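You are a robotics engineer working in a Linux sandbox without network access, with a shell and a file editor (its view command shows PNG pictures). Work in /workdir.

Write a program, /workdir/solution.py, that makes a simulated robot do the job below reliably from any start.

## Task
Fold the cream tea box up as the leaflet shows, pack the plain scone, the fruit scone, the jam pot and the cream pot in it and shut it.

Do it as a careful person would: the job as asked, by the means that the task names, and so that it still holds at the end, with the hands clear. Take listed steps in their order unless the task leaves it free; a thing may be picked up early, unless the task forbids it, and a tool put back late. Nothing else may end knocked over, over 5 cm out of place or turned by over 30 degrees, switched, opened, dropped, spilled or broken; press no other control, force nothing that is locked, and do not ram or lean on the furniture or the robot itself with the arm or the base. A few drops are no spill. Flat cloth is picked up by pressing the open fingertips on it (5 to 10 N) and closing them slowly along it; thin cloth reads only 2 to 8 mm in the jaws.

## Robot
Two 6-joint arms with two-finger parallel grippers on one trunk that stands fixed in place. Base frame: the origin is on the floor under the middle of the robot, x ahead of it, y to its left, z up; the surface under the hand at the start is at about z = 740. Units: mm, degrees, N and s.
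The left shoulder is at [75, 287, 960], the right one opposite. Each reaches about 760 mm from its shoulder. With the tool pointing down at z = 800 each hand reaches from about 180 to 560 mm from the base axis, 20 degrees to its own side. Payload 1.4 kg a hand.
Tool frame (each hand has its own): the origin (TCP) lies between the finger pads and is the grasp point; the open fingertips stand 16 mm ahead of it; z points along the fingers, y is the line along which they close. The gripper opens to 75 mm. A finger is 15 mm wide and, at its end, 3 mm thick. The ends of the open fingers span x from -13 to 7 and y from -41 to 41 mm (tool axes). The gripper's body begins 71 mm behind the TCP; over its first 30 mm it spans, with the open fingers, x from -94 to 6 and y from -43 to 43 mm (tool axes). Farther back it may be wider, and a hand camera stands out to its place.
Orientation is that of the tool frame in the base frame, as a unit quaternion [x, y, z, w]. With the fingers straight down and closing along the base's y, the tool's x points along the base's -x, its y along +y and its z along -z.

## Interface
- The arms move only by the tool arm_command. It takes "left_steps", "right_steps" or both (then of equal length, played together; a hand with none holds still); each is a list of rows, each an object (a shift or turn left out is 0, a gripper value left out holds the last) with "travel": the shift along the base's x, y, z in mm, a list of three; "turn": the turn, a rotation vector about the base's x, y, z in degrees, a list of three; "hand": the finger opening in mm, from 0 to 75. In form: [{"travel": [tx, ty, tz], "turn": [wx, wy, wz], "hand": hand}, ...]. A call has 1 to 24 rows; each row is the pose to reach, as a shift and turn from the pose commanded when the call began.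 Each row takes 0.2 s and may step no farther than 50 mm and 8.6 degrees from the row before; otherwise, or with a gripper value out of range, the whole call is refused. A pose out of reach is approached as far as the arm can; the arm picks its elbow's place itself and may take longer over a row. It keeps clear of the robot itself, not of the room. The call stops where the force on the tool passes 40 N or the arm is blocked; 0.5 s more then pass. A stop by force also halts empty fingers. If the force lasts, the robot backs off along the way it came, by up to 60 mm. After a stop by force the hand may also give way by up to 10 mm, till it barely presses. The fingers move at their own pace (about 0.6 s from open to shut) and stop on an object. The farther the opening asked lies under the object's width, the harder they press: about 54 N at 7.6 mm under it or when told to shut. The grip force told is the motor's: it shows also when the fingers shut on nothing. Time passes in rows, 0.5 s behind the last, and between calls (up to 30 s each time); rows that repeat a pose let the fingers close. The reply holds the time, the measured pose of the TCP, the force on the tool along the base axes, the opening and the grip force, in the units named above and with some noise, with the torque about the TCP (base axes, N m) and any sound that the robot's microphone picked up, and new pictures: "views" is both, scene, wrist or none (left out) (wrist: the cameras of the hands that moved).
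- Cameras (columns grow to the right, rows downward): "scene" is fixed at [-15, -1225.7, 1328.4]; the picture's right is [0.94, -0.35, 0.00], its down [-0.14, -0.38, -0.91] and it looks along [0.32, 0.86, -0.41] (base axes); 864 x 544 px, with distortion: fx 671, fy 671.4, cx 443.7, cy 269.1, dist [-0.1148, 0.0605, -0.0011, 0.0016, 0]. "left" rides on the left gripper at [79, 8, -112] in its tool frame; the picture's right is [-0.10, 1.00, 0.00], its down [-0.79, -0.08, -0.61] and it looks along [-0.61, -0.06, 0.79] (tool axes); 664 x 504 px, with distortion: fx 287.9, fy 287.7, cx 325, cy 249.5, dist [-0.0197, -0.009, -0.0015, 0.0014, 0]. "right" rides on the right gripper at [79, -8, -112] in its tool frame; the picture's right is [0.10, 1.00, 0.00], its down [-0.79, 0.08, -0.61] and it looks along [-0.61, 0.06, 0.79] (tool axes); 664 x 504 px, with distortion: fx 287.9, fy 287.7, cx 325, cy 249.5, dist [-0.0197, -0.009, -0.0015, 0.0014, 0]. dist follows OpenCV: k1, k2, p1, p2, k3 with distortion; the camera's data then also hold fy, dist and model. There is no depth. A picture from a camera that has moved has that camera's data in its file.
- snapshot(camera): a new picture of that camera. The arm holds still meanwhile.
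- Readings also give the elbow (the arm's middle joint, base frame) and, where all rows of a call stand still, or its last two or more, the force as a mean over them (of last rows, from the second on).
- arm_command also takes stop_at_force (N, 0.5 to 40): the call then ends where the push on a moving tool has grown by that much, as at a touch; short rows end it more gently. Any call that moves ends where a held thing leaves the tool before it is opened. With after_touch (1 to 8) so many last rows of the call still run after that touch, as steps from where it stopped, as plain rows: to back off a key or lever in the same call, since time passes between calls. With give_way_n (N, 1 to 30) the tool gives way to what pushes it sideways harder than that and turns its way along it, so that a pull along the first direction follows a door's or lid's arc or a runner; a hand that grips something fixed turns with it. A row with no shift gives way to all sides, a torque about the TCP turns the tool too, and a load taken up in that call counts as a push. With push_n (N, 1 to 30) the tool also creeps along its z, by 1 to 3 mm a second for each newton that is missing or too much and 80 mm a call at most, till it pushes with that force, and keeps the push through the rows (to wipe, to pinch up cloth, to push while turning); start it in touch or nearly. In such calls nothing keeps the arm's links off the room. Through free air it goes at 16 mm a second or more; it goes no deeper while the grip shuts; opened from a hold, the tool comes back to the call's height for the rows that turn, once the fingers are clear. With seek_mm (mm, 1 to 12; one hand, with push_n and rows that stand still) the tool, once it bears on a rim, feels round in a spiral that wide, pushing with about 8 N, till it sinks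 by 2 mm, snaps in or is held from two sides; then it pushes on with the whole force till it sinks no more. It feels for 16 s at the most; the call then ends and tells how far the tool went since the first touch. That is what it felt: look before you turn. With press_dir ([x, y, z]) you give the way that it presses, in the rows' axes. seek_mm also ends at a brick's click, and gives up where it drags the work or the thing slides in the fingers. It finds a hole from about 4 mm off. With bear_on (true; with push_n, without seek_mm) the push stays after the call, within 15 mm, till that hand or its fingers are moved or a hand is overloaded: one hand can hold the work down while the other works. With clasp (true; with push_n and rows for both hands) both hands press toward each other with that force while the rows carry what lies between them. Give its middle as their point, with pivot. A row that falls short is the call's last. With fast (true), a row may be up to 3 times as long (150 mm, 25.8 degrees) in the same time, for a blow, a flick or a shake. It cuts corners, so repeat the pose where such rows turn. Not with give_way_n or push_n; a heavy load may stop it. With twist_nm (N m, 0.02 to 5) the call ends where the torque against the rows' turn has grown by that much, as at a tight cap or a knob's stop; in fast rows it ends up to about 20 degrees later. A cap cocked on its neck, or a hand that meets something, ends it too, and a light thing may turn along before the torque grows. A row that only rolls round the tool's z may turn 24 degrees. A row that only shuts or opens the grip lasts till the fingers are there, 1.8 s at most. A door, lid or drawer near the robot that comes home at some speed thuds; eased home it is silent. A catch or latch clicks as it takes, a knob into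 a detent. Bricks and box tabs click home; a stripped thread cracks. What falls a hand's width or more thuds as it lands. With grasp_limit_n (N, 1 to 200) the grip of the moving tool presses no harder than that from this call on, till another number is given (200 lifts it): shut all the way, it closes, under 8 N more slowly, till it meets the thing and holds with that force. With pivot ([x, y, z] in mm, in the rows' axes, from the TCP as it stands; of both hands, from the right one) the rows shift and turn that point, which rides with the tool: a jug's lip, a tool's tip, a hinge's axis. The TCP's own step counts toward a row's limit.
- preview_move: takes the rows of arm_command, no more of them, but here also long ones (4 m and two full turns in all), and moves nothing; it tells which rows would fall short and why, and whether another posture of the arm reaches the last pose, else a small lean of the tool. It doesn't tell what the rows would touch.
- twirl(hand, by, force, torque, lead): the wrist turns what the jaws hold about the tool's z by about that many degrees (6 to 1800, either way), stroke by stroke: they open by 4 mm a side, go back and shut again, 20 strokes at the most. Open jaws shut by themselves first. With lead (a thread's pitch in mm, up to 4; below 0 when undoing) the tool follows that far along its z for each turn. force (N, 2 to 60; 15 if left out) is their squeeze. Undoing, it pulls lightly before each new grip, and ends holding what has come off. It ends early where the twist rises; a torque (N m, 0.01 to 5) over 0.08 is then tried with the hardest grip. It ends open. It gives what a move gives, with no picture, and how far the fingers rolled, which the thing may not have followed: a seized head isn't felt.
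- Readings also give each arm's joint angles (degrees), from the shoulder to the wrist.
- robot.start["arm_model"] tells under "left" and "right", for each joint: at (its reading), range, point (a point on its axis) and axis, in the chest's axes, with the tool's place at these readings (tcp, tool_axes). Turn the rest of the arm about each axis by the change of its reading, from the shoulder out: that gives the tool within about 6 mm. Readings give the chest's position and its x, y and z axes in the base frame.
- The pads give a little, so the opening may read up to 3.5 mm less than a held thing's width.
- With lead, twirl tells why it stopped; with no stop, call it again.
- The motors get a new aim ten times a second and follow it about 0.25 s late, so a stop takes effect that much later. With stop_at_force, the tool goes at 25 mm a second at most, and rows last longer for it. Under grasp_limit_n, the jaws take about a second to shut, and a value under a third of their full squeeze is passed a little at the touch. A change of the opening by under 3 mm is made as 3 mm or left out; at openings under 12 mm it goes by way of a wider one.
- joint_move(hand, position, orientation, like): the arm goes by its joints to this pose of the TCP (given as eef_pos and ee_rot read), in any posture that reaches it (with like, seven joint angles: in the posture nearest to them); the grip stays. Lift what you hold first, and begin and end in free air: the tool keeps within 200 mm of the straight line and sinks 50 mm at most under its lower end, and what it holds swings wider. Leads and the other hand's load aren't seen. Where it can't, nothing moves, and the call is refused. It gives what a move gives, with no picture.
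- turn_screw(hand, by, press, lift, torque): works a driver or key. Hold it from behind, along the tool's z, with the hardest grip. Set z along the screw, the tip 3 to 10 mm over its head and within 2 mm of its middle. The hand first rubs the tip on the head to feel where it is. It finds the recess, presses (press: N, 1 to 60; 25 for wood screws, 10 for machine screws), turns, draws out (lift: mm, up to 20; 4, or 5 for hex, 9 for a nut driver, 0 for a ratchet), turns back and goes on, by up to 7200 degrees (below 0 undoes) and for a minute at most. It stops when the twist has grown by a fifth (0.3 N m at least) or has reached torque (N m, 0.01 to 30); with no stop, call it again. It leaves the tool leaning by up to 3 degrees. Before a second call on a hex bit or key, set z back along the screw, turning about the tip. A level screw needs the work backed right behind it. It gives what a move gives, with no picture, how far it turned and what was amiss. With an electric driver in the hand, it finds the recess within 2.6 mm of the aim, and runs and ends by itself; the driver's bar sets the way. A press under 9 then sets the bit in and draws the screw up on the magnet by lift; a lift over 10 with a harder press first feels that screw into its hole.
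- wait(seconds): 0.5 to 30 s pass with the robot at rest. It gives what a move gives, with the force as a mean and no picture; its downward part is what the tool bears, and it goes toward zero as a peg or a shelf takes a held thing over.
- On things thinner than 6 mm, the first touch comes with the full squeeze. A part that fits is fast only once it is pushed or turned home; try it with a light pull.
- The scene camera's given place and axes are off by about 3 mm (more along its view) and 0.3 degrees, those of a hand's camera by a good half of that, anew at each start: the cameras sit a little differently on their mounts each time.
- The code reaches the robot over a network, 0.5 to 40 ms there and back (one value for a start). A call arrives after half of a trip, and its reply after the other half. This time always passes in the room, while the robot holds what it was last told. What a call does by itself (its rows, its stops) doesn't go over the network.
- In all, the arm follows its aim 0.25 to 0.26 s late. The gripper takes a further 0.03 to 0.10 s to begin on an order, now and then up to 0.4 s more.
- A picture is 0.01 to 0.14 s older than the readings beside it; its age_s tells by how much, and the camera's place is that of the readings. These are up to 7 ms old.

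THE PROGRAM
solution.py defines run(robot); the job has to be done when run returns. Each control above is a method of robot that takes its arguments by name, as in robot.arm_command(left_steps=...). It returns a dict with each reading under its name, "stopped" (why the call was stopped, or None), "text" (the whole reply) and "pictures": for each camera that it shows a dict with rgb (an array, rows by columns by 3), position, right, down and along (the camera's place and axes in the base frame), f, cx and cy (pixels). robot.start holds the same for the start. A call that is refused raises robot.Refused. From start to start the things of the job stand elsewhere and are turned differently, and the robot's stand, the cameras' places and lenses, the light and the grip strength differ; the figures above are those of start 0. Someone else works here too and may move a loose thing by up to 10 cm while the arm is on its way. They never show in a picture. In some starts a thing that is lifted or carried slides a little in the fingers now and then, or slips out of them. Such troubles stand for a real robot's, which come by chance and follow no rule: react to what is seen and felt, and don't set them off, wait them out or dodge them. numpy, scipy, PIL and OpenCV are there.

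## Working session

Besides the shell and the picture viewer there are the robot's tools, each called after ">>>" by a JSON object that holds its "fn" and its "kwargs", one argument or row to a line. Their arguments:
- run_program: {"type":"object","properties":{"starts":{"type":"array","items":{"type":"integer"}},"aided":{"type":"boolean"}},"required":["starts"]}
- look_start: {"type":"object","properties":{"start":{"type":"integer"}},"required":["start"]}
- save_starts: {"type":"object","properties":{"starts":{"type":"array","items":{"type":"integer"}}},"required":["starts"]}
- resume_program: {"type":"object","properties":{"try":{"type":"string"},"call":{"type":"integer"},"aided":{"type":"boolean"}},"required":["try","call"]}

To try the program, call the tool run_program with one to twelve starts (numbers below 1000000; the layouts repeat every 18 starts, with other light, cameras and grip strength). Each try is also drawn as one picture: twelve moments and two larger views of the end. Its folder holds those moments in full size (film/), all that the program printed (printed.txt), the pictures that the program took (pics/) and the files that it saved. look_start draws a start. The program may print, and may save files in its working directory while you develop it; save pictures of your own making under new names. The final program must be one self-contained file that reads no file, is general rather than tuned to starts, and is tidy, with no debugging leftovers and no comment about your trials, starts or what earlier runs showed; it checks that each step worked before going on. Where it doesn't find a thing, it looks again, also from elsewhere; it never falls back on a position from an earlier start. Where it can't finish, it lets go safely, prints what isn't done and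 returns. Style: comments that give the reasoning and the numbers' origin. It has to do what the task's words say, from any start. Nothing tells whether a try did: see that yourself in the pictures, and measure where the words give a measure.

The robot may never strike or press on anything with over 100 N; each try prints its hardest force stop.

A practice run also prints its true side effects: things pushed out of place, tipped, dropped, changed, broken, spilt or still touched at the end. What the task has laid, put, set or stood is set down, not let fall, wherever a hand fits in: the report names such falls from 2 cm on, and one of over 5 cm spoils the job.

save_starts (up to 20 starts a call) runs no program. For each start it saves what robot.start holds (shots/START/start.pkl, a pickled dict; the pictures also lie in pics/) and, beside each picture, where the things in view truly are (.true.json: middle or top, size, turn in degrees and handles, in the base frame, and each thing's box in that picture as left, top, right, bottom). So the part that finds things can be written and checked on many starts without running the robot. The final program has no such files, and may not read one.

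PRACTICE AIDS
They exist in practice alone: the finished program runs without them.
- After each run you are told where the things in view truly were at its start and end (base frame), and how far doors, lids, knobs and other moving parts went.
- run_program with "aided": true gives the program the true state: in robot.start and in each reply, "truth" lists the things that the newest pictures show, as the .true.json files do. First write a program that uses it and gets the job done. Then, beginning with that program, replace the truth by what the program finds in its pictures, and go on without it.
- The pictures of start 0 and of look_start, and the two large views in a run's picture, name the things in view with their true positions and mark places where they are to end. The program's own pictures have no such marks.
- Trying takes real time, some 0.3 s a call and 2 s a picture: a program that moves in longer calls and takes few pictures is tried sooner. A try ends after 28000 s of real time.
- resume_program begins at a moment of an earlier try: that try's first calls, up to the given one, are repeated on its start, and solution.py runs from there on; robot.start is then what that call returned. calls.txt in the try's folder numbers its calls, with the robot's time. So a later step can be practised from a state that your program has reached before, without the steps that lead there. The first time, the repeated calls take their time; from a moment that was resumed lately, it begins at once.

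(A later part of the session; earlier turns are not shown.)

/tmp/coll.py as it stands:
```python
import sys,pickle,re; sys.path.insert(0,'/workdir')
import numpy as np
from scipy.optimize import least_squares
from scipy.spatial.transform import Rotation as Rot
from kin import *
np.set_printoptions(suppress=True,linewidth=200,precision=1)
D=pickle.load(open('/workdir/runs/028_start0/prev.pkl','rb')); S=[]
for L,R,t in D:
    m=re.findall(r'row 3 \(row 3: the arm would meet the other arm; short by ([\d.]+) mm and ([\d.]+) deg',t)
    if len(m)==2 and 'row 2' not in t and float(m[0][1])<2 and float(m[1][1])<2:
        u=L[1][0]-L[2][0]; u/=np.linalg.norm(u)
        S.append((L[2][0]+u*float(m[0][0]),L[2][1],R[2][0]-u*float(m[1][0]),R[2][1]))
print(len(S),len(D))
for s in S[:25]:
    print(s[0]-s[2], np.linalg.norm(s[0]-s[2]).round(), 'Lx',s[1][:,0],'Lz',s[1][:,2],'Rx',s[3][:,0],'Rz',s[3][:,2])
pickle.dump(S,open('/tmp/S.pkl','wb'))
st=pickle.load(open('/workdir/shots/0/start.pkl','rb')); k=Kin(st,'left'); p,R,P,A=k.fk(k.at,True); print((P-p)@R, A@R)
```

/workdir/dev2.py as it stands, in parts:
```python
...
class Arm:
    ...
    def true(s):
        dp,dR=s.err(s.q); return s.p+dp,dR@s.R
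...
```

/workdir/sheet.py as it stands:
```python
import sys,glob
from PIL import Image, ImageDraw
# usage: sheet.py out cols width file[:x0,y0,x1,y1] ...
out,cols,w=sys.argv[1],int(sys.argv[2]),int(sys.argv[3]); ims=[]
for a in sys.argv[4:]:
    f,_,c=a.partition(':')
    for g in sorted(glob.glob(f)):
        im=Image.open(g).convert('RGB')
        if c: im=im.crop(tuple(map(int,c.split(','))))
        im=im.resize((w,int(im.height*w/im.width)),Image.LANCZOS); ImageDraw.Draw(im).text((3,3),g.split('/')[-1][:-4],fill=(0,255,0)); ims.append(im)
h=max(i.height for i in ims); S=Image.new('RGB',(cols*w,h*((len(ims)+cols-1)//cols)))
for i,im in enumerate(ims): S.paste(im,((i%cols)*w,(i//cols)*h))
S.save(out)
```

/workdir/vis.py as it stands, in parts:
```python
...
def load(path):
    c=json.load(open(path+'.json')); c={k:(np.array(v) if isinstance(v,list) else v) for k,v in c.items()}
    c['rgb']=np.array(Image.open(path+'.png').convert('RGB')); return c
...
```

```bash
cd /workdir; cat dv.py; cat solution.py; cat mock.py; cat coll.py
```

```text
# development helpers: truth-based state, logging
import sys,pickle,glob,os
exec(open('/workdir/src/a_core.py').read())
np.set_printoptions(suppress=True,linewidth=200,precision=1)
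SHORT={'right side':'RS','left side':'LS','right front ear':'RFE','left front ear':'LFE','right back ear':'RBE','left back ear':'LBE','front wall':'FW','wall top':'WT','inner wall':'IW','back wall':'BW','lid':'LID','lid flap':'FL','right lid wing':'RW','left lid wing':'LW'}
CAL0={'left':([-0.24,0.79,-2.36,-0.66,-0.3,4.57],[0.23,1.73,11.85,1.19],[-7.68,3.35,0.75],[0.57,1.51,0.1]),
      'right':([0.73,-0.32,-0.18,0.99,1.28,-4.45],[0.51,0.86,8.73,3.98],[8.8,1.24,1.2],[0.67,0.5,1.8])}
class Spy:
    "wraps the robot, keeps the truth and all replies"
    def __init__(s,robot):
        s.r=robot; s.start=dict(robot.start); s.Refused=robot.Refused; s.T={}; s.n=0; s.log=[]; s.see(s.start); s.said=set()
        if 'arm_model' not in s.start: s.start['arm_model']=pickle.load(open('/workdir/shots/0/start.pkl','rb'))['arm_model']
    def see(s,r):
        if r.get('truth') is not None and 'clock' in r:
            s.fresh={t['name'] for t in r['truth']}; s.T.update({t['name']:t for t in r['truth']})
        s.clock=r.get('clock',getattr(s,'clock',0))
    def __getattr__(s,k):
        def f(**kw):
            r=getattr(s.r,k)(**kw); s.n+=1; s.see(r)
            ex=[l for l in r['text'].split('\n') if l and not l.startswith(('left_','right_','chest','clock','every row','left joints','right joints','pic'))]
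            if ex and k!='snapshot': print('   !',s.n,k,str(ex)[:260])
            return r
        return f
    def pose(s):
        b=s.T['cream tea box']; c=b['centre']; yaw=b['yaw']%360-180
        for n,sg in (('cream tea box back wall',-1),('cream tea box front wall',1)):
            if n in s.fresh:
                a=s.T[n]['axis']; yaw=np.clip(np.degrees(np.arctan2(sg*a[1],sg*a[0])),yaw-.5,yaw+.5)
        return Pose((c[0],c[1],740),turn(Z,yaw))
    def ang(s,k):
        t=s.T.get('cream tea box '+[a for a,b in SHORT.items() if b==k][0]); return t['now'] if t else 0
    def state(s):
        if 'cream tea box' not in s.T: return ''
        b=s.T['cream tea box']; p=s.pose()
        return f"box{p.p[:2]} {p.yaw:.1f}"+(f" z{b['centre'][2]:.0f} tilt{b['tilt']}" if b['tilt'] or b['centre'][2]>742.5 else '')+' '+' '.join(f"{v}={s.ang(v):.0f}"+('' if 'cream tea box '+k in s.fresh else '?') for k,v in SHORT.items() if abs(s.ang(v))>1.5)
class Dev(Body):
    def __init__(s,robot):
        Body.__init__(s,Spy(robot)); s.spy=s.robot
        for h,a in s.arms.items():
            dq,sag,base,tool=CAL0[h]; a.fault[:13]=np.r_[dq,np.array(sag)*.1,np.array(base)]; a.finger=tool[2]
        s.look()
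    def look(s): s.box=s.spy.pose(); return s.box
    def where(s,h,point=TIP): return s.box.local(s.arms[h].pose.at(point))
    def say(s,tag,*hands,point=TIP):
        print(s.spy.n,f'{s.spy.clock:.0f}s',tag,*[f"{h[0].upper()}{s.where(h,point)} F{s.arms[h].force@s.box.R} w{s.arms[h].width}" for h in hands],s.spy.state())
    def push(s,h,P,R,F,point=TIP,w=None): return s.arms[h].pushing(s.box.tool(P,R,point,w),s.box.R@np.array(F,float),point)
    def up(s,*hands,z=60): s.move({h:s.arms[h].pose.shifted(Z*z) for h in hands},step=20)
    def shot(s,*cams):
        for c in cams: s.robot.snapshot(camera=c)
def orient(h,u,tilt=0,lean=0):
    "jaws close along u; tilt: top goes toward u; lean: top goes toward the camera side. returns R, sign of the finger on side u"
    R=DOWN if abs(u[1])>.5 else turn(Z,-90*SIGN[h])@DOWN
    return turn(np.cross(Z,R[:,0]),lean)@turn(np.cross(Z,u),tilt)@R, np.sign(R[:,1]@u)
def touch(d,h,P,R,o,want=4,top=8,z=1):
    a=d.arms[h]; at=lambda z:d.box.tool((P[0],P[1],z),R,o)
    d.move({h:at(top)},rest=2); f0=a.force[2]
    for i in range(8):
        d.move({h:at(z)},step=5,rest=2); f=a.force[2]-f0
        if f>max(3,want-1.5): break
        z-=2 if f<2 else (want-f)/1.6+.3
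    return z+(f-want)/1.6
def run(robot):
    exec(open('/workdir/dv.py').read(),globals())
    d=Dev(robot); h='right'; a=d.arms[h]; T=d.box.tool
    u=-X; C=vec(-84,-45,1.35); L=43; w=30; H=(25,65,CARD)
    R,sg=orient(h,u,8,0); o=vec(0,sg*w/2,16); P=C+u*(L+4)
    d.travel({'left':T((25,65,30),DOWN,w=0),h:T(P+30*Z,R,o,w)},TABLE+35)
    d.move({'left':d.push('left',H,DOWN,-27*Z)})
    for rep in range(2):
        P=C+u*(L+4); z0=touch(d,h,P,R,o); d.say(f'z0 {z0:.1f}',h,point=o)
        P[2]=z0; N=14
        d.move({h:d.push(h,P-u*4,R,-u*N,o),'left':d.push('left',H,DOWN,-27*Z+u*6)},step=6,rest=1); d.say('push',h,'left',point=o)
        for th in ((5,10,15) if rep==0 else (15,20,25,30)):
            c,s=cos_sin(th)
            d.move({h:d.push(h,C+u*L*c+Z*(L*s-1.35),R,-u*N+Z*(min(th*.4,4.5)/c-N*s/c),o)},step=3); d.say(th,h,point=o)
        d.wait(6); d.say('wait',h,point=o)
        d.move({h:T(d.where(h,o)+u*15,R,o),'left':d.push('left',H,DOWN,-27*Z)}); d.say('off'); d.look(); T=d.box.tool
# kinematics-only stand-in for the robot: python3 mock.py [x y yaw]
import sys,pickle,json,runpy,numpy as np
sys.path.insert(0,'/workdir')
from scipy.spatial.transform import Rotation as Rot
import coll
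from kin import J
class Refused(Exception): pass
class Mock:
    Refused=Refused
    def __init__(s,box,start=0):
        s.start=pickle.load(open(f'/workdir/shots/{start}/start.pkl','rb')); s.t=0; s.box=box
        s.P={h:(np.array(s.start[h+'_eef_pos']),Rot.from_quat(s.start[h+'_ee_rot']).as_matrix()) for h in coll.K}; s.w={h:75 for h in coll.K}; s.start['truth']=s.truth(); s.worst=[99,99,99]
    def truth(s): return [dict(name='cream tea box',centre=[s.box[0],s.box[1],741],yaw=s.box[2]+180,tilt=0)]
    def play(s,kw,real):
        H=[h for h in s.P if h+'_steps' in kw]; n=len(kw[H[0]+'_steps']); assert 1<=n<=24 and all(len(kw[h+'_steps'])==n for h in H)
        last=dict(s.P); worst=[99,99,99]; bad=''
        for i in range(n):
            g=dict(last)
            for h in H:
                r=kw[h+'_steps'][i]; g[h]=(s.P[h][0]+r.get('travel',0),Rot.from_rotvec(r.get('turn',[0,0,0]),degrees=True).as_matrix()@s.P[h][1])
                if real and 'hand' in r: s.w[h]=r['hand']; assert 0<=r['hand']<=75
            rv={h:Rot.from_matrix(g[h][1]@last[h][1].T).as_rotvec() for h in g}
            d=max(np.linalg.norm(g[h][0]-last[h][0]) for h in g); a=np.degrees(max(np.linalg.norm(v) for v in rv.values()))
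            if real and (d>50 or a>8.6): raise Refused('step')
            m=int(max(d/25,a/12))+1
            for j in range(1,m+1):
                p={h:(last[h][0]+(g[h][0]-last[h][0])*j/m,Rot.from_rotvec(rv[h]*j/m).as_matrix()@last[h][1]) for h in g}
                v=[coll.apart(p['left'],p['right']),min(coll.trunk(h,*p[h]) for h in H),min(coll.margin(h,*p[h]) for h in H)]
                worst=np.minimum(worst,v)
                if not bad and min(v)<0: bad=f"row {i+1} apart/trunk/margin {np.round(v)} at "+' '.join(f'{h}{p[h][0].round()}' for h in p)
            last=g
        if real: s.P=last; s.t+=n*.2+.5; s.worst=np.minimum(s.worst,worst)
        return bad
    def reply(s,text=''):
        r=dict(stopped=None,text=text,clock=s.t,truth=s.truth(),pictures={})
        for h,(p,R) in s.P.items():
            q=np.zeros(7); q[J]=coll.K[h].ik(p,R)[0]
            r.update({h+'_eef_pos':p,h+'_ee_rot':Rot.from_matrix(R).as_quat(),h+'_joint angles':q,h+'_width':s.w[h],h+'_torque':[0,0,0],h+'_contact_force':[0,0,max(0,(740-(p+16*R[:,2])[2])*1.6)]})
        return r
    def arm_command(s,**kw): b=s.play(kw,True); return s.reply(b and 'MOCK '+b)
    def preview_move(s,**kw): b=s.play(kw,False); return dict(text=b and 'would fall short '+b,stopped=None)
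    def wait(s,seconds): s.t+=seconds; return s.reply()
    def snapshot(s,camera): return s.reply()
if __name__=='__main__':
    m=Mock([float(x) for x in sys.argv[1:4]] or (443,8,-3.4)); runpy.run_path('solution.py')['run'](m); print('worst',np.round(m.worst),'time',m.t)
import numpy as np,pickle
from kin import Kin
st=pickle.load(open('/workdir/shots/0/start.pkl','rb')); K={h:Kin(st,h) for h in('left','right')}
X=np.array([[0, 104, 12, -137, 12], [0, 88, -25, -127, 1], [0, 94, 35, -105, 10], [0, 77, -21, -86, 6], [0, 45, -10, -101, 5], [0, 49, -5, -139, 5], [0, 13, -1, -129, 3], [0, 24, -89, -94, 8], [0, -20, -12, -87, 5], [0, -6, 36, -86, -1], [0, -53, -58, -81, 8], [0, -58, -4, -82, 5], [0, -46, 55, -90, 5], [0, -98, -55, -87, 8], [0, -103, -10, -95, 9], [0, -94, 68, -76, 6], [0, 9, -43, 4, 7], [0, -8, 24, 5, 6], [0, 3, -37, -36, 8], [0, -4, 10, -22, 1], [0, -27, -37, -46, 7], [0, -30, 42, -52, 7], [0, -94, -44, -36, 9], [0, -81, 46, -49, 13], [1, -8, 26, 12, 11], [1, 3, -1, 21, 6], [1, -4, -5, 58, 4], [2, 61, 1, -9, 28], [2, 23, 5, -37, 23], [2, -14, 11, -57, 29], [2, 12, 28, -71, 24], [2, -2, -20, -104, 22], [3, 39, -7, 16, 30], [3, 64, -11, 11, 26], [3, 136, 23, 12, 35]],float); fi=X[:,0].astype(int)
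def frames(h,p,R):
    q,_,_=K[h].ik(p,R); _,_,P,A=K[h].fk(q,True); m=1 if h=='left' else -1
    a=P[4]+A[4]*((P[5]-P[4])@A[4]); ax=A[4]*np.sign((P[4]-a)@A[4]); y=np.cross(R[:,2],ax); y/=np.linalg.norm(y)
    up=np.cross(ax,A[3]); up*=np.sign(up@(P[3]-a)); f=(P[2]-P[3])/np.linalg.norm(P[2]-P[3])
    return [np.c_[R*[1,m,1],p],np.c_[ax,y*m,R[:,2],a],np.c_[ax,np.cross(ax,up)*m,-up,a],np.c_[f,np.cross(f,np.cross([0,0,1],f))/np.linalg.norm(np.cross([0,0,1],f)),np.cross([0,0,1],f)*m/np.linalg.norm(np.cross([0,0,1],f)),P[3]]]

def balls(h,p,R): return np.einsum('nij,nj->ni',np.array(frames(h,p,R))[fi],np.c_[X[:,1:4],np.ones(len(X))])
def apart(L,R): a,b=balls('left',*L[:2]),balls('right',*R[:2]); return (np.linalg.norm(a[:,None]-b[None],axis=2)-X[:,4][:,None]-X[:,4]).min()
def trunk(h,p,R): c=balls(h,p,R); return (np.linalg.norm(np.maximum(np.c_[c[:,0]-140,c[:,2]-920,830-c[:,2]],0),axis=1)-X[:,4]).min()
def margin(h,p,R): q,e,m=K[h].ik(p,R); return m if e<1 else -e
```

View /workdir/start0/pics/000_scene.png

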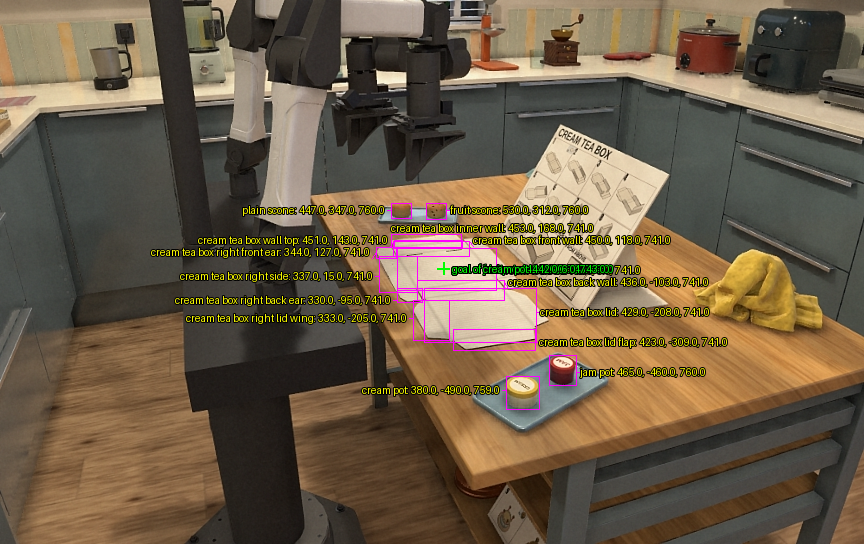

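View /workdir/start0/pics/000_left.png

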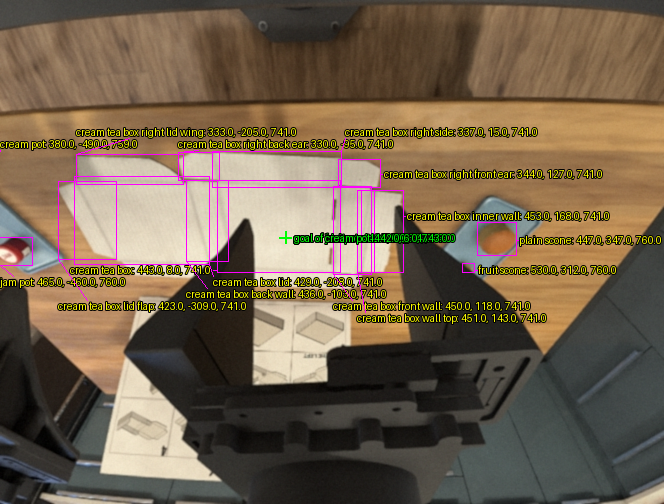

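```bash
cd /workdir; cat ops.py; cat vis.py; ls pics runs runs/034_start0 runs/025_start0; cat runs/034_start0/printed.txt
```

```text
import numpy as np
from scipy.spatial.transform import Rotation as Rot
from dev2 import *
Z=np.array([0,0,1.]); TIP=(0,0,16)
cs=lambda t:(np.cos(np.radians(t)),np.sin(np.radians(t)))
OTHER={'left':'right','right':'left'}
def rv(a,deg): return Rot.from_rotvec(np.array(a,float)*np.radians(deg)).as_matrix()
def ang(d,k): 
    n=[a for a,b in SHORT.items() if b==k][0]; t=d.T.get('cream tea box '+n); return t['now'] if t else 0
def orient(h,u,tilt=0,lean=0):
    "jaws close along u; tilt: top goes toward u; lean: top goes toward the camera side. returns R, sign of the finger on side u"
    u=np.array(u,float); R=DOWN if abs(u[1])>.5 else rz(90 if h=='right' else -90)@DOWN
    return rv(np.cross(Z,R[:,0]),lean)@rv(np.cross(Z,u),tilt)@R, np.sign(R[:,1]@u)
def zero(d,h,P):
    a=d.a[h]; d.go(**{h:d.tip(P+(25,),DOWN)+(0,)},tag='quiet'); d.go(**{h:d.tip(P+(9,),DOWN)},step=8,hold=2,tag='quiet'); f0=a.F[2]
    d.go(**{h:d.tip(P+(-9,),DOWN)},step=5,hold=2,tag='quiet'); f=a.F[2]-f0; z=where(d,h,TIP)[2]
    e=z+.28*f-2.7; a.cal['tool'][2]+=e; print('zero',h,round(f,1),round(z,1),round(e,1),a.cal['tool'])
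    d.go(**{h:d.tip(P+(25,),DOWN)},step=10,tag='quiet')
def drag(d,goal,yaw):
    PL,PR=(-20,50),(-20,-200); T=d.tip
    for it in range(3):
        d.setbox()
        if np.linalg.norm(d.c[:2]-goal)<7 and abs(d.yaw-yaw)<2: break
        d.go(left=T(PL+(15,),DOWN)+(0,),right=T(PR+(15,),DOWN)+(0,),hold=1,tag='quiet')
        d.go(left=T(PL+(0,),DOWN),right=T(PR+(0,),DOWN),hold=1,step=6,tag='quiet')
        w=[(d.c+d.B@np.array(P+(0,))) for P in (PL,PR)]
        d.setbox(list(goal)+[740],yaw); g=[]
        for P,w0 in zip((PL,PR),w):
            m=np.array(P+(0.,))-d.B.T@(w0-d.c); n=np.linalg.norm(m); g.append(np.array(P+(0.,))+m/n*min(n,9))
        d.go(left=T(g[0],DOWN),right=T(g[1],DOWN),hold=2,step=8,turn=2,tag='drag')
        d.go(left=T(where(d,'left',TIP)+[0,0,25],DOWN),right=T(where(d,'right',TIP)+[0,0,25],DOWN),step=10,tag='quiet')
    d.setbox()
def hold(d,h,P,F=25,lean=0):
    R=DOWN
    d.go(**{h:d.tip(P+(60,),R)+(0,)},tag='quiet'); d.go(**{h:push(d,h,P+(2.7,),R,TIP,(0,0,-F))},step=12,hold=1,tag='hold')
def lift(d,h,z=70):
    p,R=d.a[h].aim(); p=p.copy(); p[2]=740+16+z; d.go(**{h:(p,R)},step=20,tag='quiet')
def park(d,h):
    p,R=d.a[h].aim(); p=p.copy(); p[2]=max(p[2],850); d.go(**{h:[(p,R),(np.array([330,230 if h=='left' else -230,900]),DOWN)]},tag='quiet')
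def pinch(d,h,C,u,L,T=15,Fz=28,N=14,inset=67,dwell=8):
    C=np.array(C+(0,),float); u=np.array(u,float); R,sg=orient(h,u,3); off=lambda w:(0,-sg*w/2,16); P=C+u*(L-inset); a=d.a[h]
    d.go(**{h:d.tip(P+30*Z,R,off(75))+(75,)},tag='quiet')
    z0=touch(d,h,(P[0],P[1],-10),R,off(75),want=Fz,tag='quiet')
    d.take(d.r.arm_command(**{h+'_steps':[{'hand':50}]*2},grasp_limit_n=N),[h],'quiet')
    w=a.w; P=P+u*(75-w)/2; R2,_=orient(h,u,-T)
    d.go(**{h:d.tip(P+(z0-1.5)*Z,R2,off(w))},turn=2,tag='quiet'); print('pinch w',w,a.w)
    d.take(d.r.wait(seconds=dwell),[h],'quiet'); print('pinch w',w,a.w)
    d.go(**{h:d.tip(P+20*Z,R2,off(w))+(75,)},tag='quiet'); d.setbox()
def sweep(d,h,C,u,L,t0,end,z0=1.5,tilt=5,lean=20,w=75,N=5.5,trace=True):
    C=np.array(C+(1.35,),float); u=np.array(u,float); R,sg=orient(h,u,tilt,lean); o=(7*(lean>5),sg*w/2,16)
    c,s=cs(t0); P=C+u*(L*c+9); P[2]=z0
    d.go(**{h:d.tip(P+Z*45,R,o)+(w,)},tag='quiet'); d.go(**{h:d.tip(P,R,o)},step=10,hold=1,tag='quiet')
    dep=1.35+L*s-z0; W=[]
    for th in [t0]+[t for t in (15,25,35,45,60,75,90,105,120,135,150,165) if t0+5<t<end-5]+[end]:
        c,s=cs(th); r=L-13
        if th<=75: P=C+u*(L*c+1.35*s)+Z*(L*s-dep)
        else: P=C+u*(r*c+1.35*s)+Z*(r*s-1.35*c)
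        f=np.interp(th,[0,60,90,135,180],[N,N,4.5,3.5,0]); fz=np.interp(th,[t0,t0+12,60,90,135,180],[0,1.5,1,0,-3.5,-10])
        R,_=orient(h,u,np.interp(th,[30,90],[tilt,0]),lean); pose=push(d,h,P,R,o,-u*f+Z*fz)
        if trace: d.go(**{h:pose},step=4,turn=2,tag='quiet'); print('  ',th,where(d,h,o)-P,d.B.T@d.a[h].F)
        W.append(pose)
    if not trace: d.go(**{h:W},step=4,turn=2,hold=1,tag='swept')
    return P,R,o
import numpy as np, cv2, json
from PIL import Image
from scipy.spatial.transform import Rotation as Rot
def load(path):
    c=json.load(open(path+'.json')); c={k:(np.array(v) if isinstance(v,list) else v) for k,v in c.items()}
    c['rgb']=np.array(Image.open(path+'.png').convert('RGB')); return c
def camR(c):
    M=np.array([c['right'],c['down'],c['along']]).T
    u,_,v=np.linalg.svd(M); return u@v
def projc(c,Q):
    x=Q[...,0]/Q[...,2]; y=Q[...,1]/Q[...,2]; k1,k2,p1,p2,k3=c['dist']; r2=x*x+y*y
    f=1+k1*r2+k2*r2*r2+k3*r2**3
    xd=x*f+2*p1*x*y+p2*(r2+2*x*x); yd=y*f+p1*(r2+2*y*y)+2*p2*x*y
    return np.stack([c['f']*xd+c['cx'],c['fy']*yd+c['cy']],-1)
def proj(c,P,R=None,t=None):
    R=camR(c) if R is None else R; t=c['position'] if t is None else t
    return projc(c,(np.asarray(P,float)-t)@R)
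def rect(c,centre,yaw,xr=(-140,140),yr=(-350,200),res=3,z=742.7,R=None,t=None):
    X,Y=np.meshgrid(np.arange(xr[1],xr[0],-1/res),np.arange(yr[1],yr[0],-1/res),indexing='ij')
    a=np.radians(yaw)
    P=np.stack([centre[0]+X*np.cos(a)-Y*np.sin(a),centre[1]+X*np.sin(a)+Y*np.cos(a),z+0*X],-1)
    uv=proj(c,P,R,t).astype(np.float32)
    return cv2.remap(c['rgb'],uv[...,0],uv[...,1],cv2.INTER_CUBIC)

from scipy.optimize import least_squares
HALF=[(0,178.4),(29,178.4),(29,181.2),(63,181.2),(63,178.4),(78,178.4),(81.5,138.7),(81.5,132),(85.2,132),(85.2,89),(86,86),(86.4,139.8),(116,139.8),(125,122),(125,85.6),(127,85.6),(127,-85.6),(125,-85.6),(125,-118),(116,-135.6),(86.4,-135.6),(86,-86),(84,-89),(84,-132.2),(79.5,-132.2),(80,-136.5),(92,-143.5),(104,-158),(113,-177),(113,-282.5),(79.5,-295),(79.5,-300.2),(75,-300.2),(63,-334.3),(0,-334.3)]
def outline(half=None):
    half=HALF if half is None else half
    return np.array(half[1:-1]+[(-x,y) for x,y in half[-2:0:-1]],float)
def toworld(P,centre,yaw,z=742.7):
    a=np.radians(yaw); P=np.asarray(P,float)
    return np.stack([centre[0]+P[...,0]*np.cos(a)-P[...,1]*np.sin(a),centre[1]+P[...,0]*np.sin(a)+P[...,1]*np.cos(a),z+0*P[...,0]],-1)
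def cardness(rgb):
    f=cv2.GaussianBlur(rgb.astype(np.float32),(0,0),0.7)
    return np.log(f[...,2]+8), (f[...,2]+3)/(f[...,0]+3), f
def samples(poly,step=4):
    P=[];N=[]
    for a,b in zip(poly,np.roll(poly,-1,0)):
        L=np.linalg.norm(b-a)
        if L<8: continue
        d=(b-a)/L; n=np.array([-d[1],d[0]])
        m=(a+b)/2
        if 83.5<=abs(m[0])<=86.5 and abs(d[0])<0.1: continue
        for s in np.arange(2.5,L-2,step): P.append(a+s*d); N.append(n)
    return np.array(P),np.array(N)
def fitcam(c,centre,yaw,R=None,t=None,ranges=(40,25,15,8,5,3,3),half=None):
    R=camR(c) if R is None else R; t=np.array(c['position'] if t is None else t,float)
    R0=R.copy();t0=t.copy()
    P,N=samples(outline(half)); W=toworld(P,centre,yaw); W2=toworld(P+N,centre,yaw); D=toworld(P+np.c_[N[:,1],-N[:,0]],centre,yaw)
    lb,ratio,f=cardness(c['rgb']); H,Wd=lb.shape
    dark=cv2.dilate((f.max(2)<70).astype(np.uint8),np.ones((3,3)))
    dark=cv2.dilate(cv2.morphologyEx(dark,cv2.MORPH_OPEN,np.ones((9,9))),np.ones((7,7)))
    for rg in ranges:
        Q=(W-t)@R; uv=proj(c,W,R,t); tn=proj(c,D,R,t)-uv; n=np.c_[-tn[:,1],tn[:,0]]; n/=np.linalg.norm(n,axis=1)[:,None]
        n*=np.sign(((proj(c,W2,R,t)-uv)*n).sum(1))[:,None]
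        ok=(Q[:,2]>20)&(np.abs(Q[:,:2]/Q[:,2:]).max(1)<1.4)&(uv[:,0]>3)&(uv[:,0]<Wd-4)&(uv[:,1]>3)&(uv[:,1]<H-4)
        s=np.arange(-rg-1,rg+1.1,0.5); S=(uv[:,None]+s[None,:,None]*n[:,None]).astype(np.float32)
        S[~ok]=0
        g=lambda im: cv2.remap(im.astype(np.float32),S[...,0],S[...,1],cv2.INTER_LINEAR,borderMode=cv2.BORDER_REPLICATE)
        b=g(f[...,2]); dk=g(dark); rt=g(ratio)
        G=(b[:,:-4]-b[:,4:])/(b[:,:-4]+20)*(dk[:,2:-2]<0.1)*(rt[:,:-4]>0.6)
        G2=(b[:,:-4]-b[:,4:])*(G>0.1)
        k=G2.argmax(1); i=np.arange(len(k)); ok&=(G[i,k]>0.12)&(k>0)&(k<G.shape[1]-1)
        kk=np.clip(k,1,G.shape[1]-2); a0,a1,a2=G2[i,kk-1],G2[i,kk],G2[i,kk+1]
        off=s[2:-2][kk]+0.5*np.clip(0.5*(a0-a2)/(a0-2*a1+a2-1e-6),-1,1)
        tgt=uv+off[:,None]*n
        def res(x):
            RR=Rot.from_rotvec(x[:3]/300).as_matrix()@R
            e=((proj(c,W[ok],RR,t+x[3:])-tgt[ok])*n[ok]).sum(1)
            pr=np.r_[np.degrees(Rot.from_matrix(RR@R0.T).as_rotvec())/5,(t+x[3:]-t0)/12]*min(rg/6,3)*0.5
            return np.r_[e,pr]
        o=least_squares(res,np.zeros(6),loss='cauchy',f_scale=max(rg/6,0.5))
        R=Rot.from_rotvec(o.x[:3]/300).as_matrix()@R; t=t+o.x[3:]
    e=o.fun[:-6]
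    fitcam.last=(W[ok],tgt[ok],n[ok],e)
    return R,t,(np.abs(e)<1).sum(),len(e),np.median(np.abs(e))
pics:

runs:
002_start0
003_start0
003_start1
004_start0
005_start0
006_start0
007_start0
008_start0
009_start0
010_start0
011_start0
012_start0
013_start0
014_start0
015_start0
016_start0
017_start0
018_start0
019_start0
020_start0
021_start0
022_start0
023_start0
024_start0
025_start0
026_start0
027_start0
028_start0
029_start0
030_start0
031_start0
032_start0
033_start0
034_start0

runs/025_start0:
calls.txt
film
film.png
log.pkl
pics
printed.txt
solution.py

runs/034_start0:
calls.txt
film
film.png
pics
printed.txt
solution.py
8 11s z0 -3.1 R[-131.   -45.    -1.7] F[-0.1  0.4  6.8] w29.5 box[443.   8.] -3.4 
9 14s push R[-119.5  -46.6   -1.5] F[-18.5  -3.1  14.3] w31.0 L[17.3 84.1 -9.9] F[ 7.7 -0.5 31.3] w0.0 box[443.   8.] -3.4 
10 16s 5 R[-117.1  -48.1    0.4] F[-13.9  -3.5  -0.8] w30.8 box[445.   8.] -2.3 
11 16s 10 R[-116.6  -48.1    2.4] F[-12.8  -3.4  -2.8] w30.8 box[445.   7.] -2.3 RS=2
12 17s 15 R[-115.6  -49.     6.5] F[-10.1  -1.6  -3.7] w30.8 box[446.   7.] -1.7 RS=7
13 24s wait R[-114.2  -49.8    6.7] F[-12.8  -3.7  -3.1] w30.8 box[447.   7.] -1.7 RS=8
14 26s off box[447.   7.] -1.1 
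18 31s z0 -3.2 R[-130.8  -46.    -1.4] F[-1.4 -0.8  4. ] w29.5 box[447.   7.] -1.1 
19 34s push R[-119.6  -45.6   -1.4] F[-17.1   1.4  14.9] w31.0 L[17.5 84.3 -9.8] F[ 5.9  1.1 31. ] w0.0 box[447.   7.] -1.1 
20 36s 15 R[-114.8  -48.5    6.1] F[-11.5  -2.5  -4.4] w30.8 box[450.   7.] 0.6 RS=7
21 36s 20 R[-114.1  -49.     8.3] F[-13.4  -4.8  -4.7] w30.8 box[450.   6.] 0.6 RS=10
22 37s 25 R[-113.8  -49.1    9.5] F[-13.   -4.2  -4.3] w30.8 box[451.   6.] 0.6 RS=12
23 38s 30 R[-112.7  -49.5   12.4] F[-13.5  -4.4  -4.8] w30.8 box[451.   6.] 1.1 RS=15
24 44s wait R[-111.   -51.    13.3] F[-10.6  -3.4  -2.6] w30.8 box[452.   6.] 1.7 RS=17
25 46s off box[452.   6.] 1.7 RS=3
```

```bash
cd /workdir; ls shots; ls shots/0 shots/0/pics; ls runs/002_start0/pics runs/003_start0/pics | head -60; ls /tmp/*.png | head -80; cat shots/0/pics/000_scene.true.json | python3 -c "
import json,sys
for t in json.load(sys.stdin): print(t)"
```

```text
0
1
10
11
12
13
14
15
16
17
2
3
4
5
6
7
8
9
shots/0:
pics
start.pkl

shots/0/pics:
000_left.json
000_left.png
000_left.true.json
000_right.json
000_right.png
000_right.true.json
000_scene.json
000_scene.png
000_scene.true.json
runs/002_start0/pics:
000_left.json
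000_left.png
000_right.json
000_right.png
000_scene.json
000_scene.png
001_left.json
001_left.png
001_right.json
001_right.png
001_scene.json
001_scene.png
002_left.json
002_left.png
003_left.json
003_left.png
004_left.json
004_left.png
005_left.json
005_left.png
007_left.json
007_left.png
008_left.json
008_left.png
009_left.json
009_left.png
009_right.json
009_right.png
009_scene.json
009_scene.png
010_right.json
010_right.png
010_scene.json
010_scene.png

runs/003_start0/pics:
000_left.json
000_left.png
000_right.json
000_right.png
000_scene.json
000_scene.png
002_left.json
002_left.png
002_scene.json
002_scene.png
003_left.json
003_left.png
004_left.json
004_left.png
006_left.json
006_left.png
006_scene.json
006_scene.png
007_left.json
007_left.png
008_left.json
008_left.png
010_left.json
/tmp/a.png
/tmp/b.png
/tmp/sheet0.png
/tmp/sheet1.png
time_s
things
```

```bash
cd /workdir; python3 -c "
import json
d=json.load(open('shots/0/pics/000_scene.true.json'))
for t in d['things']: print(t)"; python3 sheet.py /tmp/a.png 2 700 'runs/002_start0/pics/00[3-8]_left.png' 
```

```text
{'name': 'cream tea box', 'centre': [443.0, 8.0, 741.0], 'size': [168.0, 178.0, 3.0], 'yaw': 176.0, 'tilt': 0, 'foot_top_z': [740.0, 743.0], 'box': [397, 248, 496, 290]}
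{'name': 'plain scone', 'centre': [447.0, 347.0, 760.0], 'size': [50.0, 49.0, 30.0], 'yaw': 157.0, 'tilt': 0, 'foot_top_z': [745.0, 775.0], 'box': [391, 203, 411, 218]}
{'name': 'cream tea box inside', 'top': [442.0, 6.0, 743.0], 'size': [141.0, 141.0], 'yaw': 176.0}
{'name': 'fruit scone', 'centre': [530.0, 312.0, 760.0], 'size': [50.0, 49.0, 30.0], 'yaw': -163.0, 'tilt': 0, 'foot_top_z': [745.0, 775.0], 'box': [426, 203, 446, 219]}
{'name': 'jam pot', 'centre': [465.0, -460.0, 760.0], 'size': [40.0, 40.0, 30.0], 'yaw': 110.0, 'tilt': 0, 'foot_top_z': [745.0, 775.0], 'box': [549, 355, 576, 385]}
{'name': 'cream pot', 'centre': [380.0, -490.0, 759.0], 'size': [48.0, 48.0, 28.0], 'yaw': 110.0, 'tilt': 0, 'foot_top_z': [745.0, 773.0], 'box': [506, 376, 539, 409]}
{'name': 'cream tea box right back ear', 'centre': [330.0, -95.0, 741.0], 'handles': [[333.0, -114.0, 741.0]], 'moves': 'turns', 'axis': [-1.0, 0.06, 0.0], 'pivot': [331.0, -71.0, 741.0], 'now': 0.0, 'shut_open': [90.0, 0.0], 'box': [397, 288, 422, 302]}
{'name': 'cream tea box right lid wing', 'centre': [333.0, -205.0, 741.0], 'handles': [[322.0, -214.0, 741.0]], 'moves': 'turns', 'axis': [0.06, 1.0, 0.0], 'pivot': [350.0, -203.0, 741.0], 'now': 0.0, 'shut_open': [90.0, 0.0], 'box': [413, 300, 449, 340]}
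{'name': 'cream tea box right front ear', 'centre': [344.0, 127.0, 741.0], 'handles': [[350.0, 148.0, 741.0]], 'moves': 'turns', 'axis': [1.0, -0.06, 0.0], 'pivot': [342.0, 100.0, 741.0], 'now': -0.0, 'shut_open': [90.0, 0.0], 'box': [376, 247, 396, 258]}
{'name': 'cream tea box right side', 'centre': [337.0, 15.0, 741.0], 'moves': 'turns', 'axis': [0.06, 1.0, 0.0], 'pivot': [359.0, 13.0, 741.0], 'now': 0.0, 'shut_open': [90.0, 0.0], 'box': [379, 256, 417, 292]}
{'name': 'cream tea box lid', 'centre': [429.0, -208.0, 741.0], 'moves': 'turns', 'axis': [-1.0, 0.06, 0.0], 'pivot': [434.0, -124.0, 741.0], 'now': 0.0, 'shut_open': [90.0, 0.0], 'box': [424, 288, 536, 342]}
{'name': 'cream tea box back wall', 'centre': [436.0, -103.0, 741.0], 'moves': 'turns', 'axis': [-1.0, 0.06, 0.0], 'pivot': [437.0, -81.0, 741.0], 'now': -0.0, 'shut_open': [90.0, 0.0], 'box': [417, 280, 504, 300]}
{'name': 'cream tea box front wall', 'centre': [450.0, 118.0, 741.0], 'moves': 'turns', 'axis': [1.0, -0.06, 0.0], 'pivot': [448.0, 97.0, 741.0], 'now': -0.0, 'shut_open': [90.0, 0.0], 'box': [393, 241, 469, 256]}
{'name': 'cream tea box wall top', 'centre': [451.0, 143.0, 741.0], 'moves': 'turns', 'axis': [1.0, -0.06, 0.0], 'pivot': [451.0, 140.0, 741.0], 'now': 0.0, 'shut_open': [90.0, 0.0], 'box': [394, 240, 462, 248]}
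{'name': 'cream tea box lid flap', 'centre': [423.0, -309.0, 741.0], 'handles': [[422.0, -319.0, 741.0]], 'moves': 'turns', 'axis': [-1.0, 0.06, 0.0], 'pivot': [424.0, -292.0, 741.0], 'now': 0.0, 'shut_open': [90.0, 0.0], 'box': [453, 329, 535, 350]}
{'name': 'cream tea box inner wall', 'centre': [453.0, 168.0, 741.0], 'handles': [[453.0, 181.0, 741.0]], 'moves': 'turns', 'axis': [1.0, -0.06, 0.0], 'pivot': [451.0, 147.0, 741.0], 'now': 0.0, 'shut_open': [90.0, 0.0], 'box': [391, 234, 461, 247]}
```

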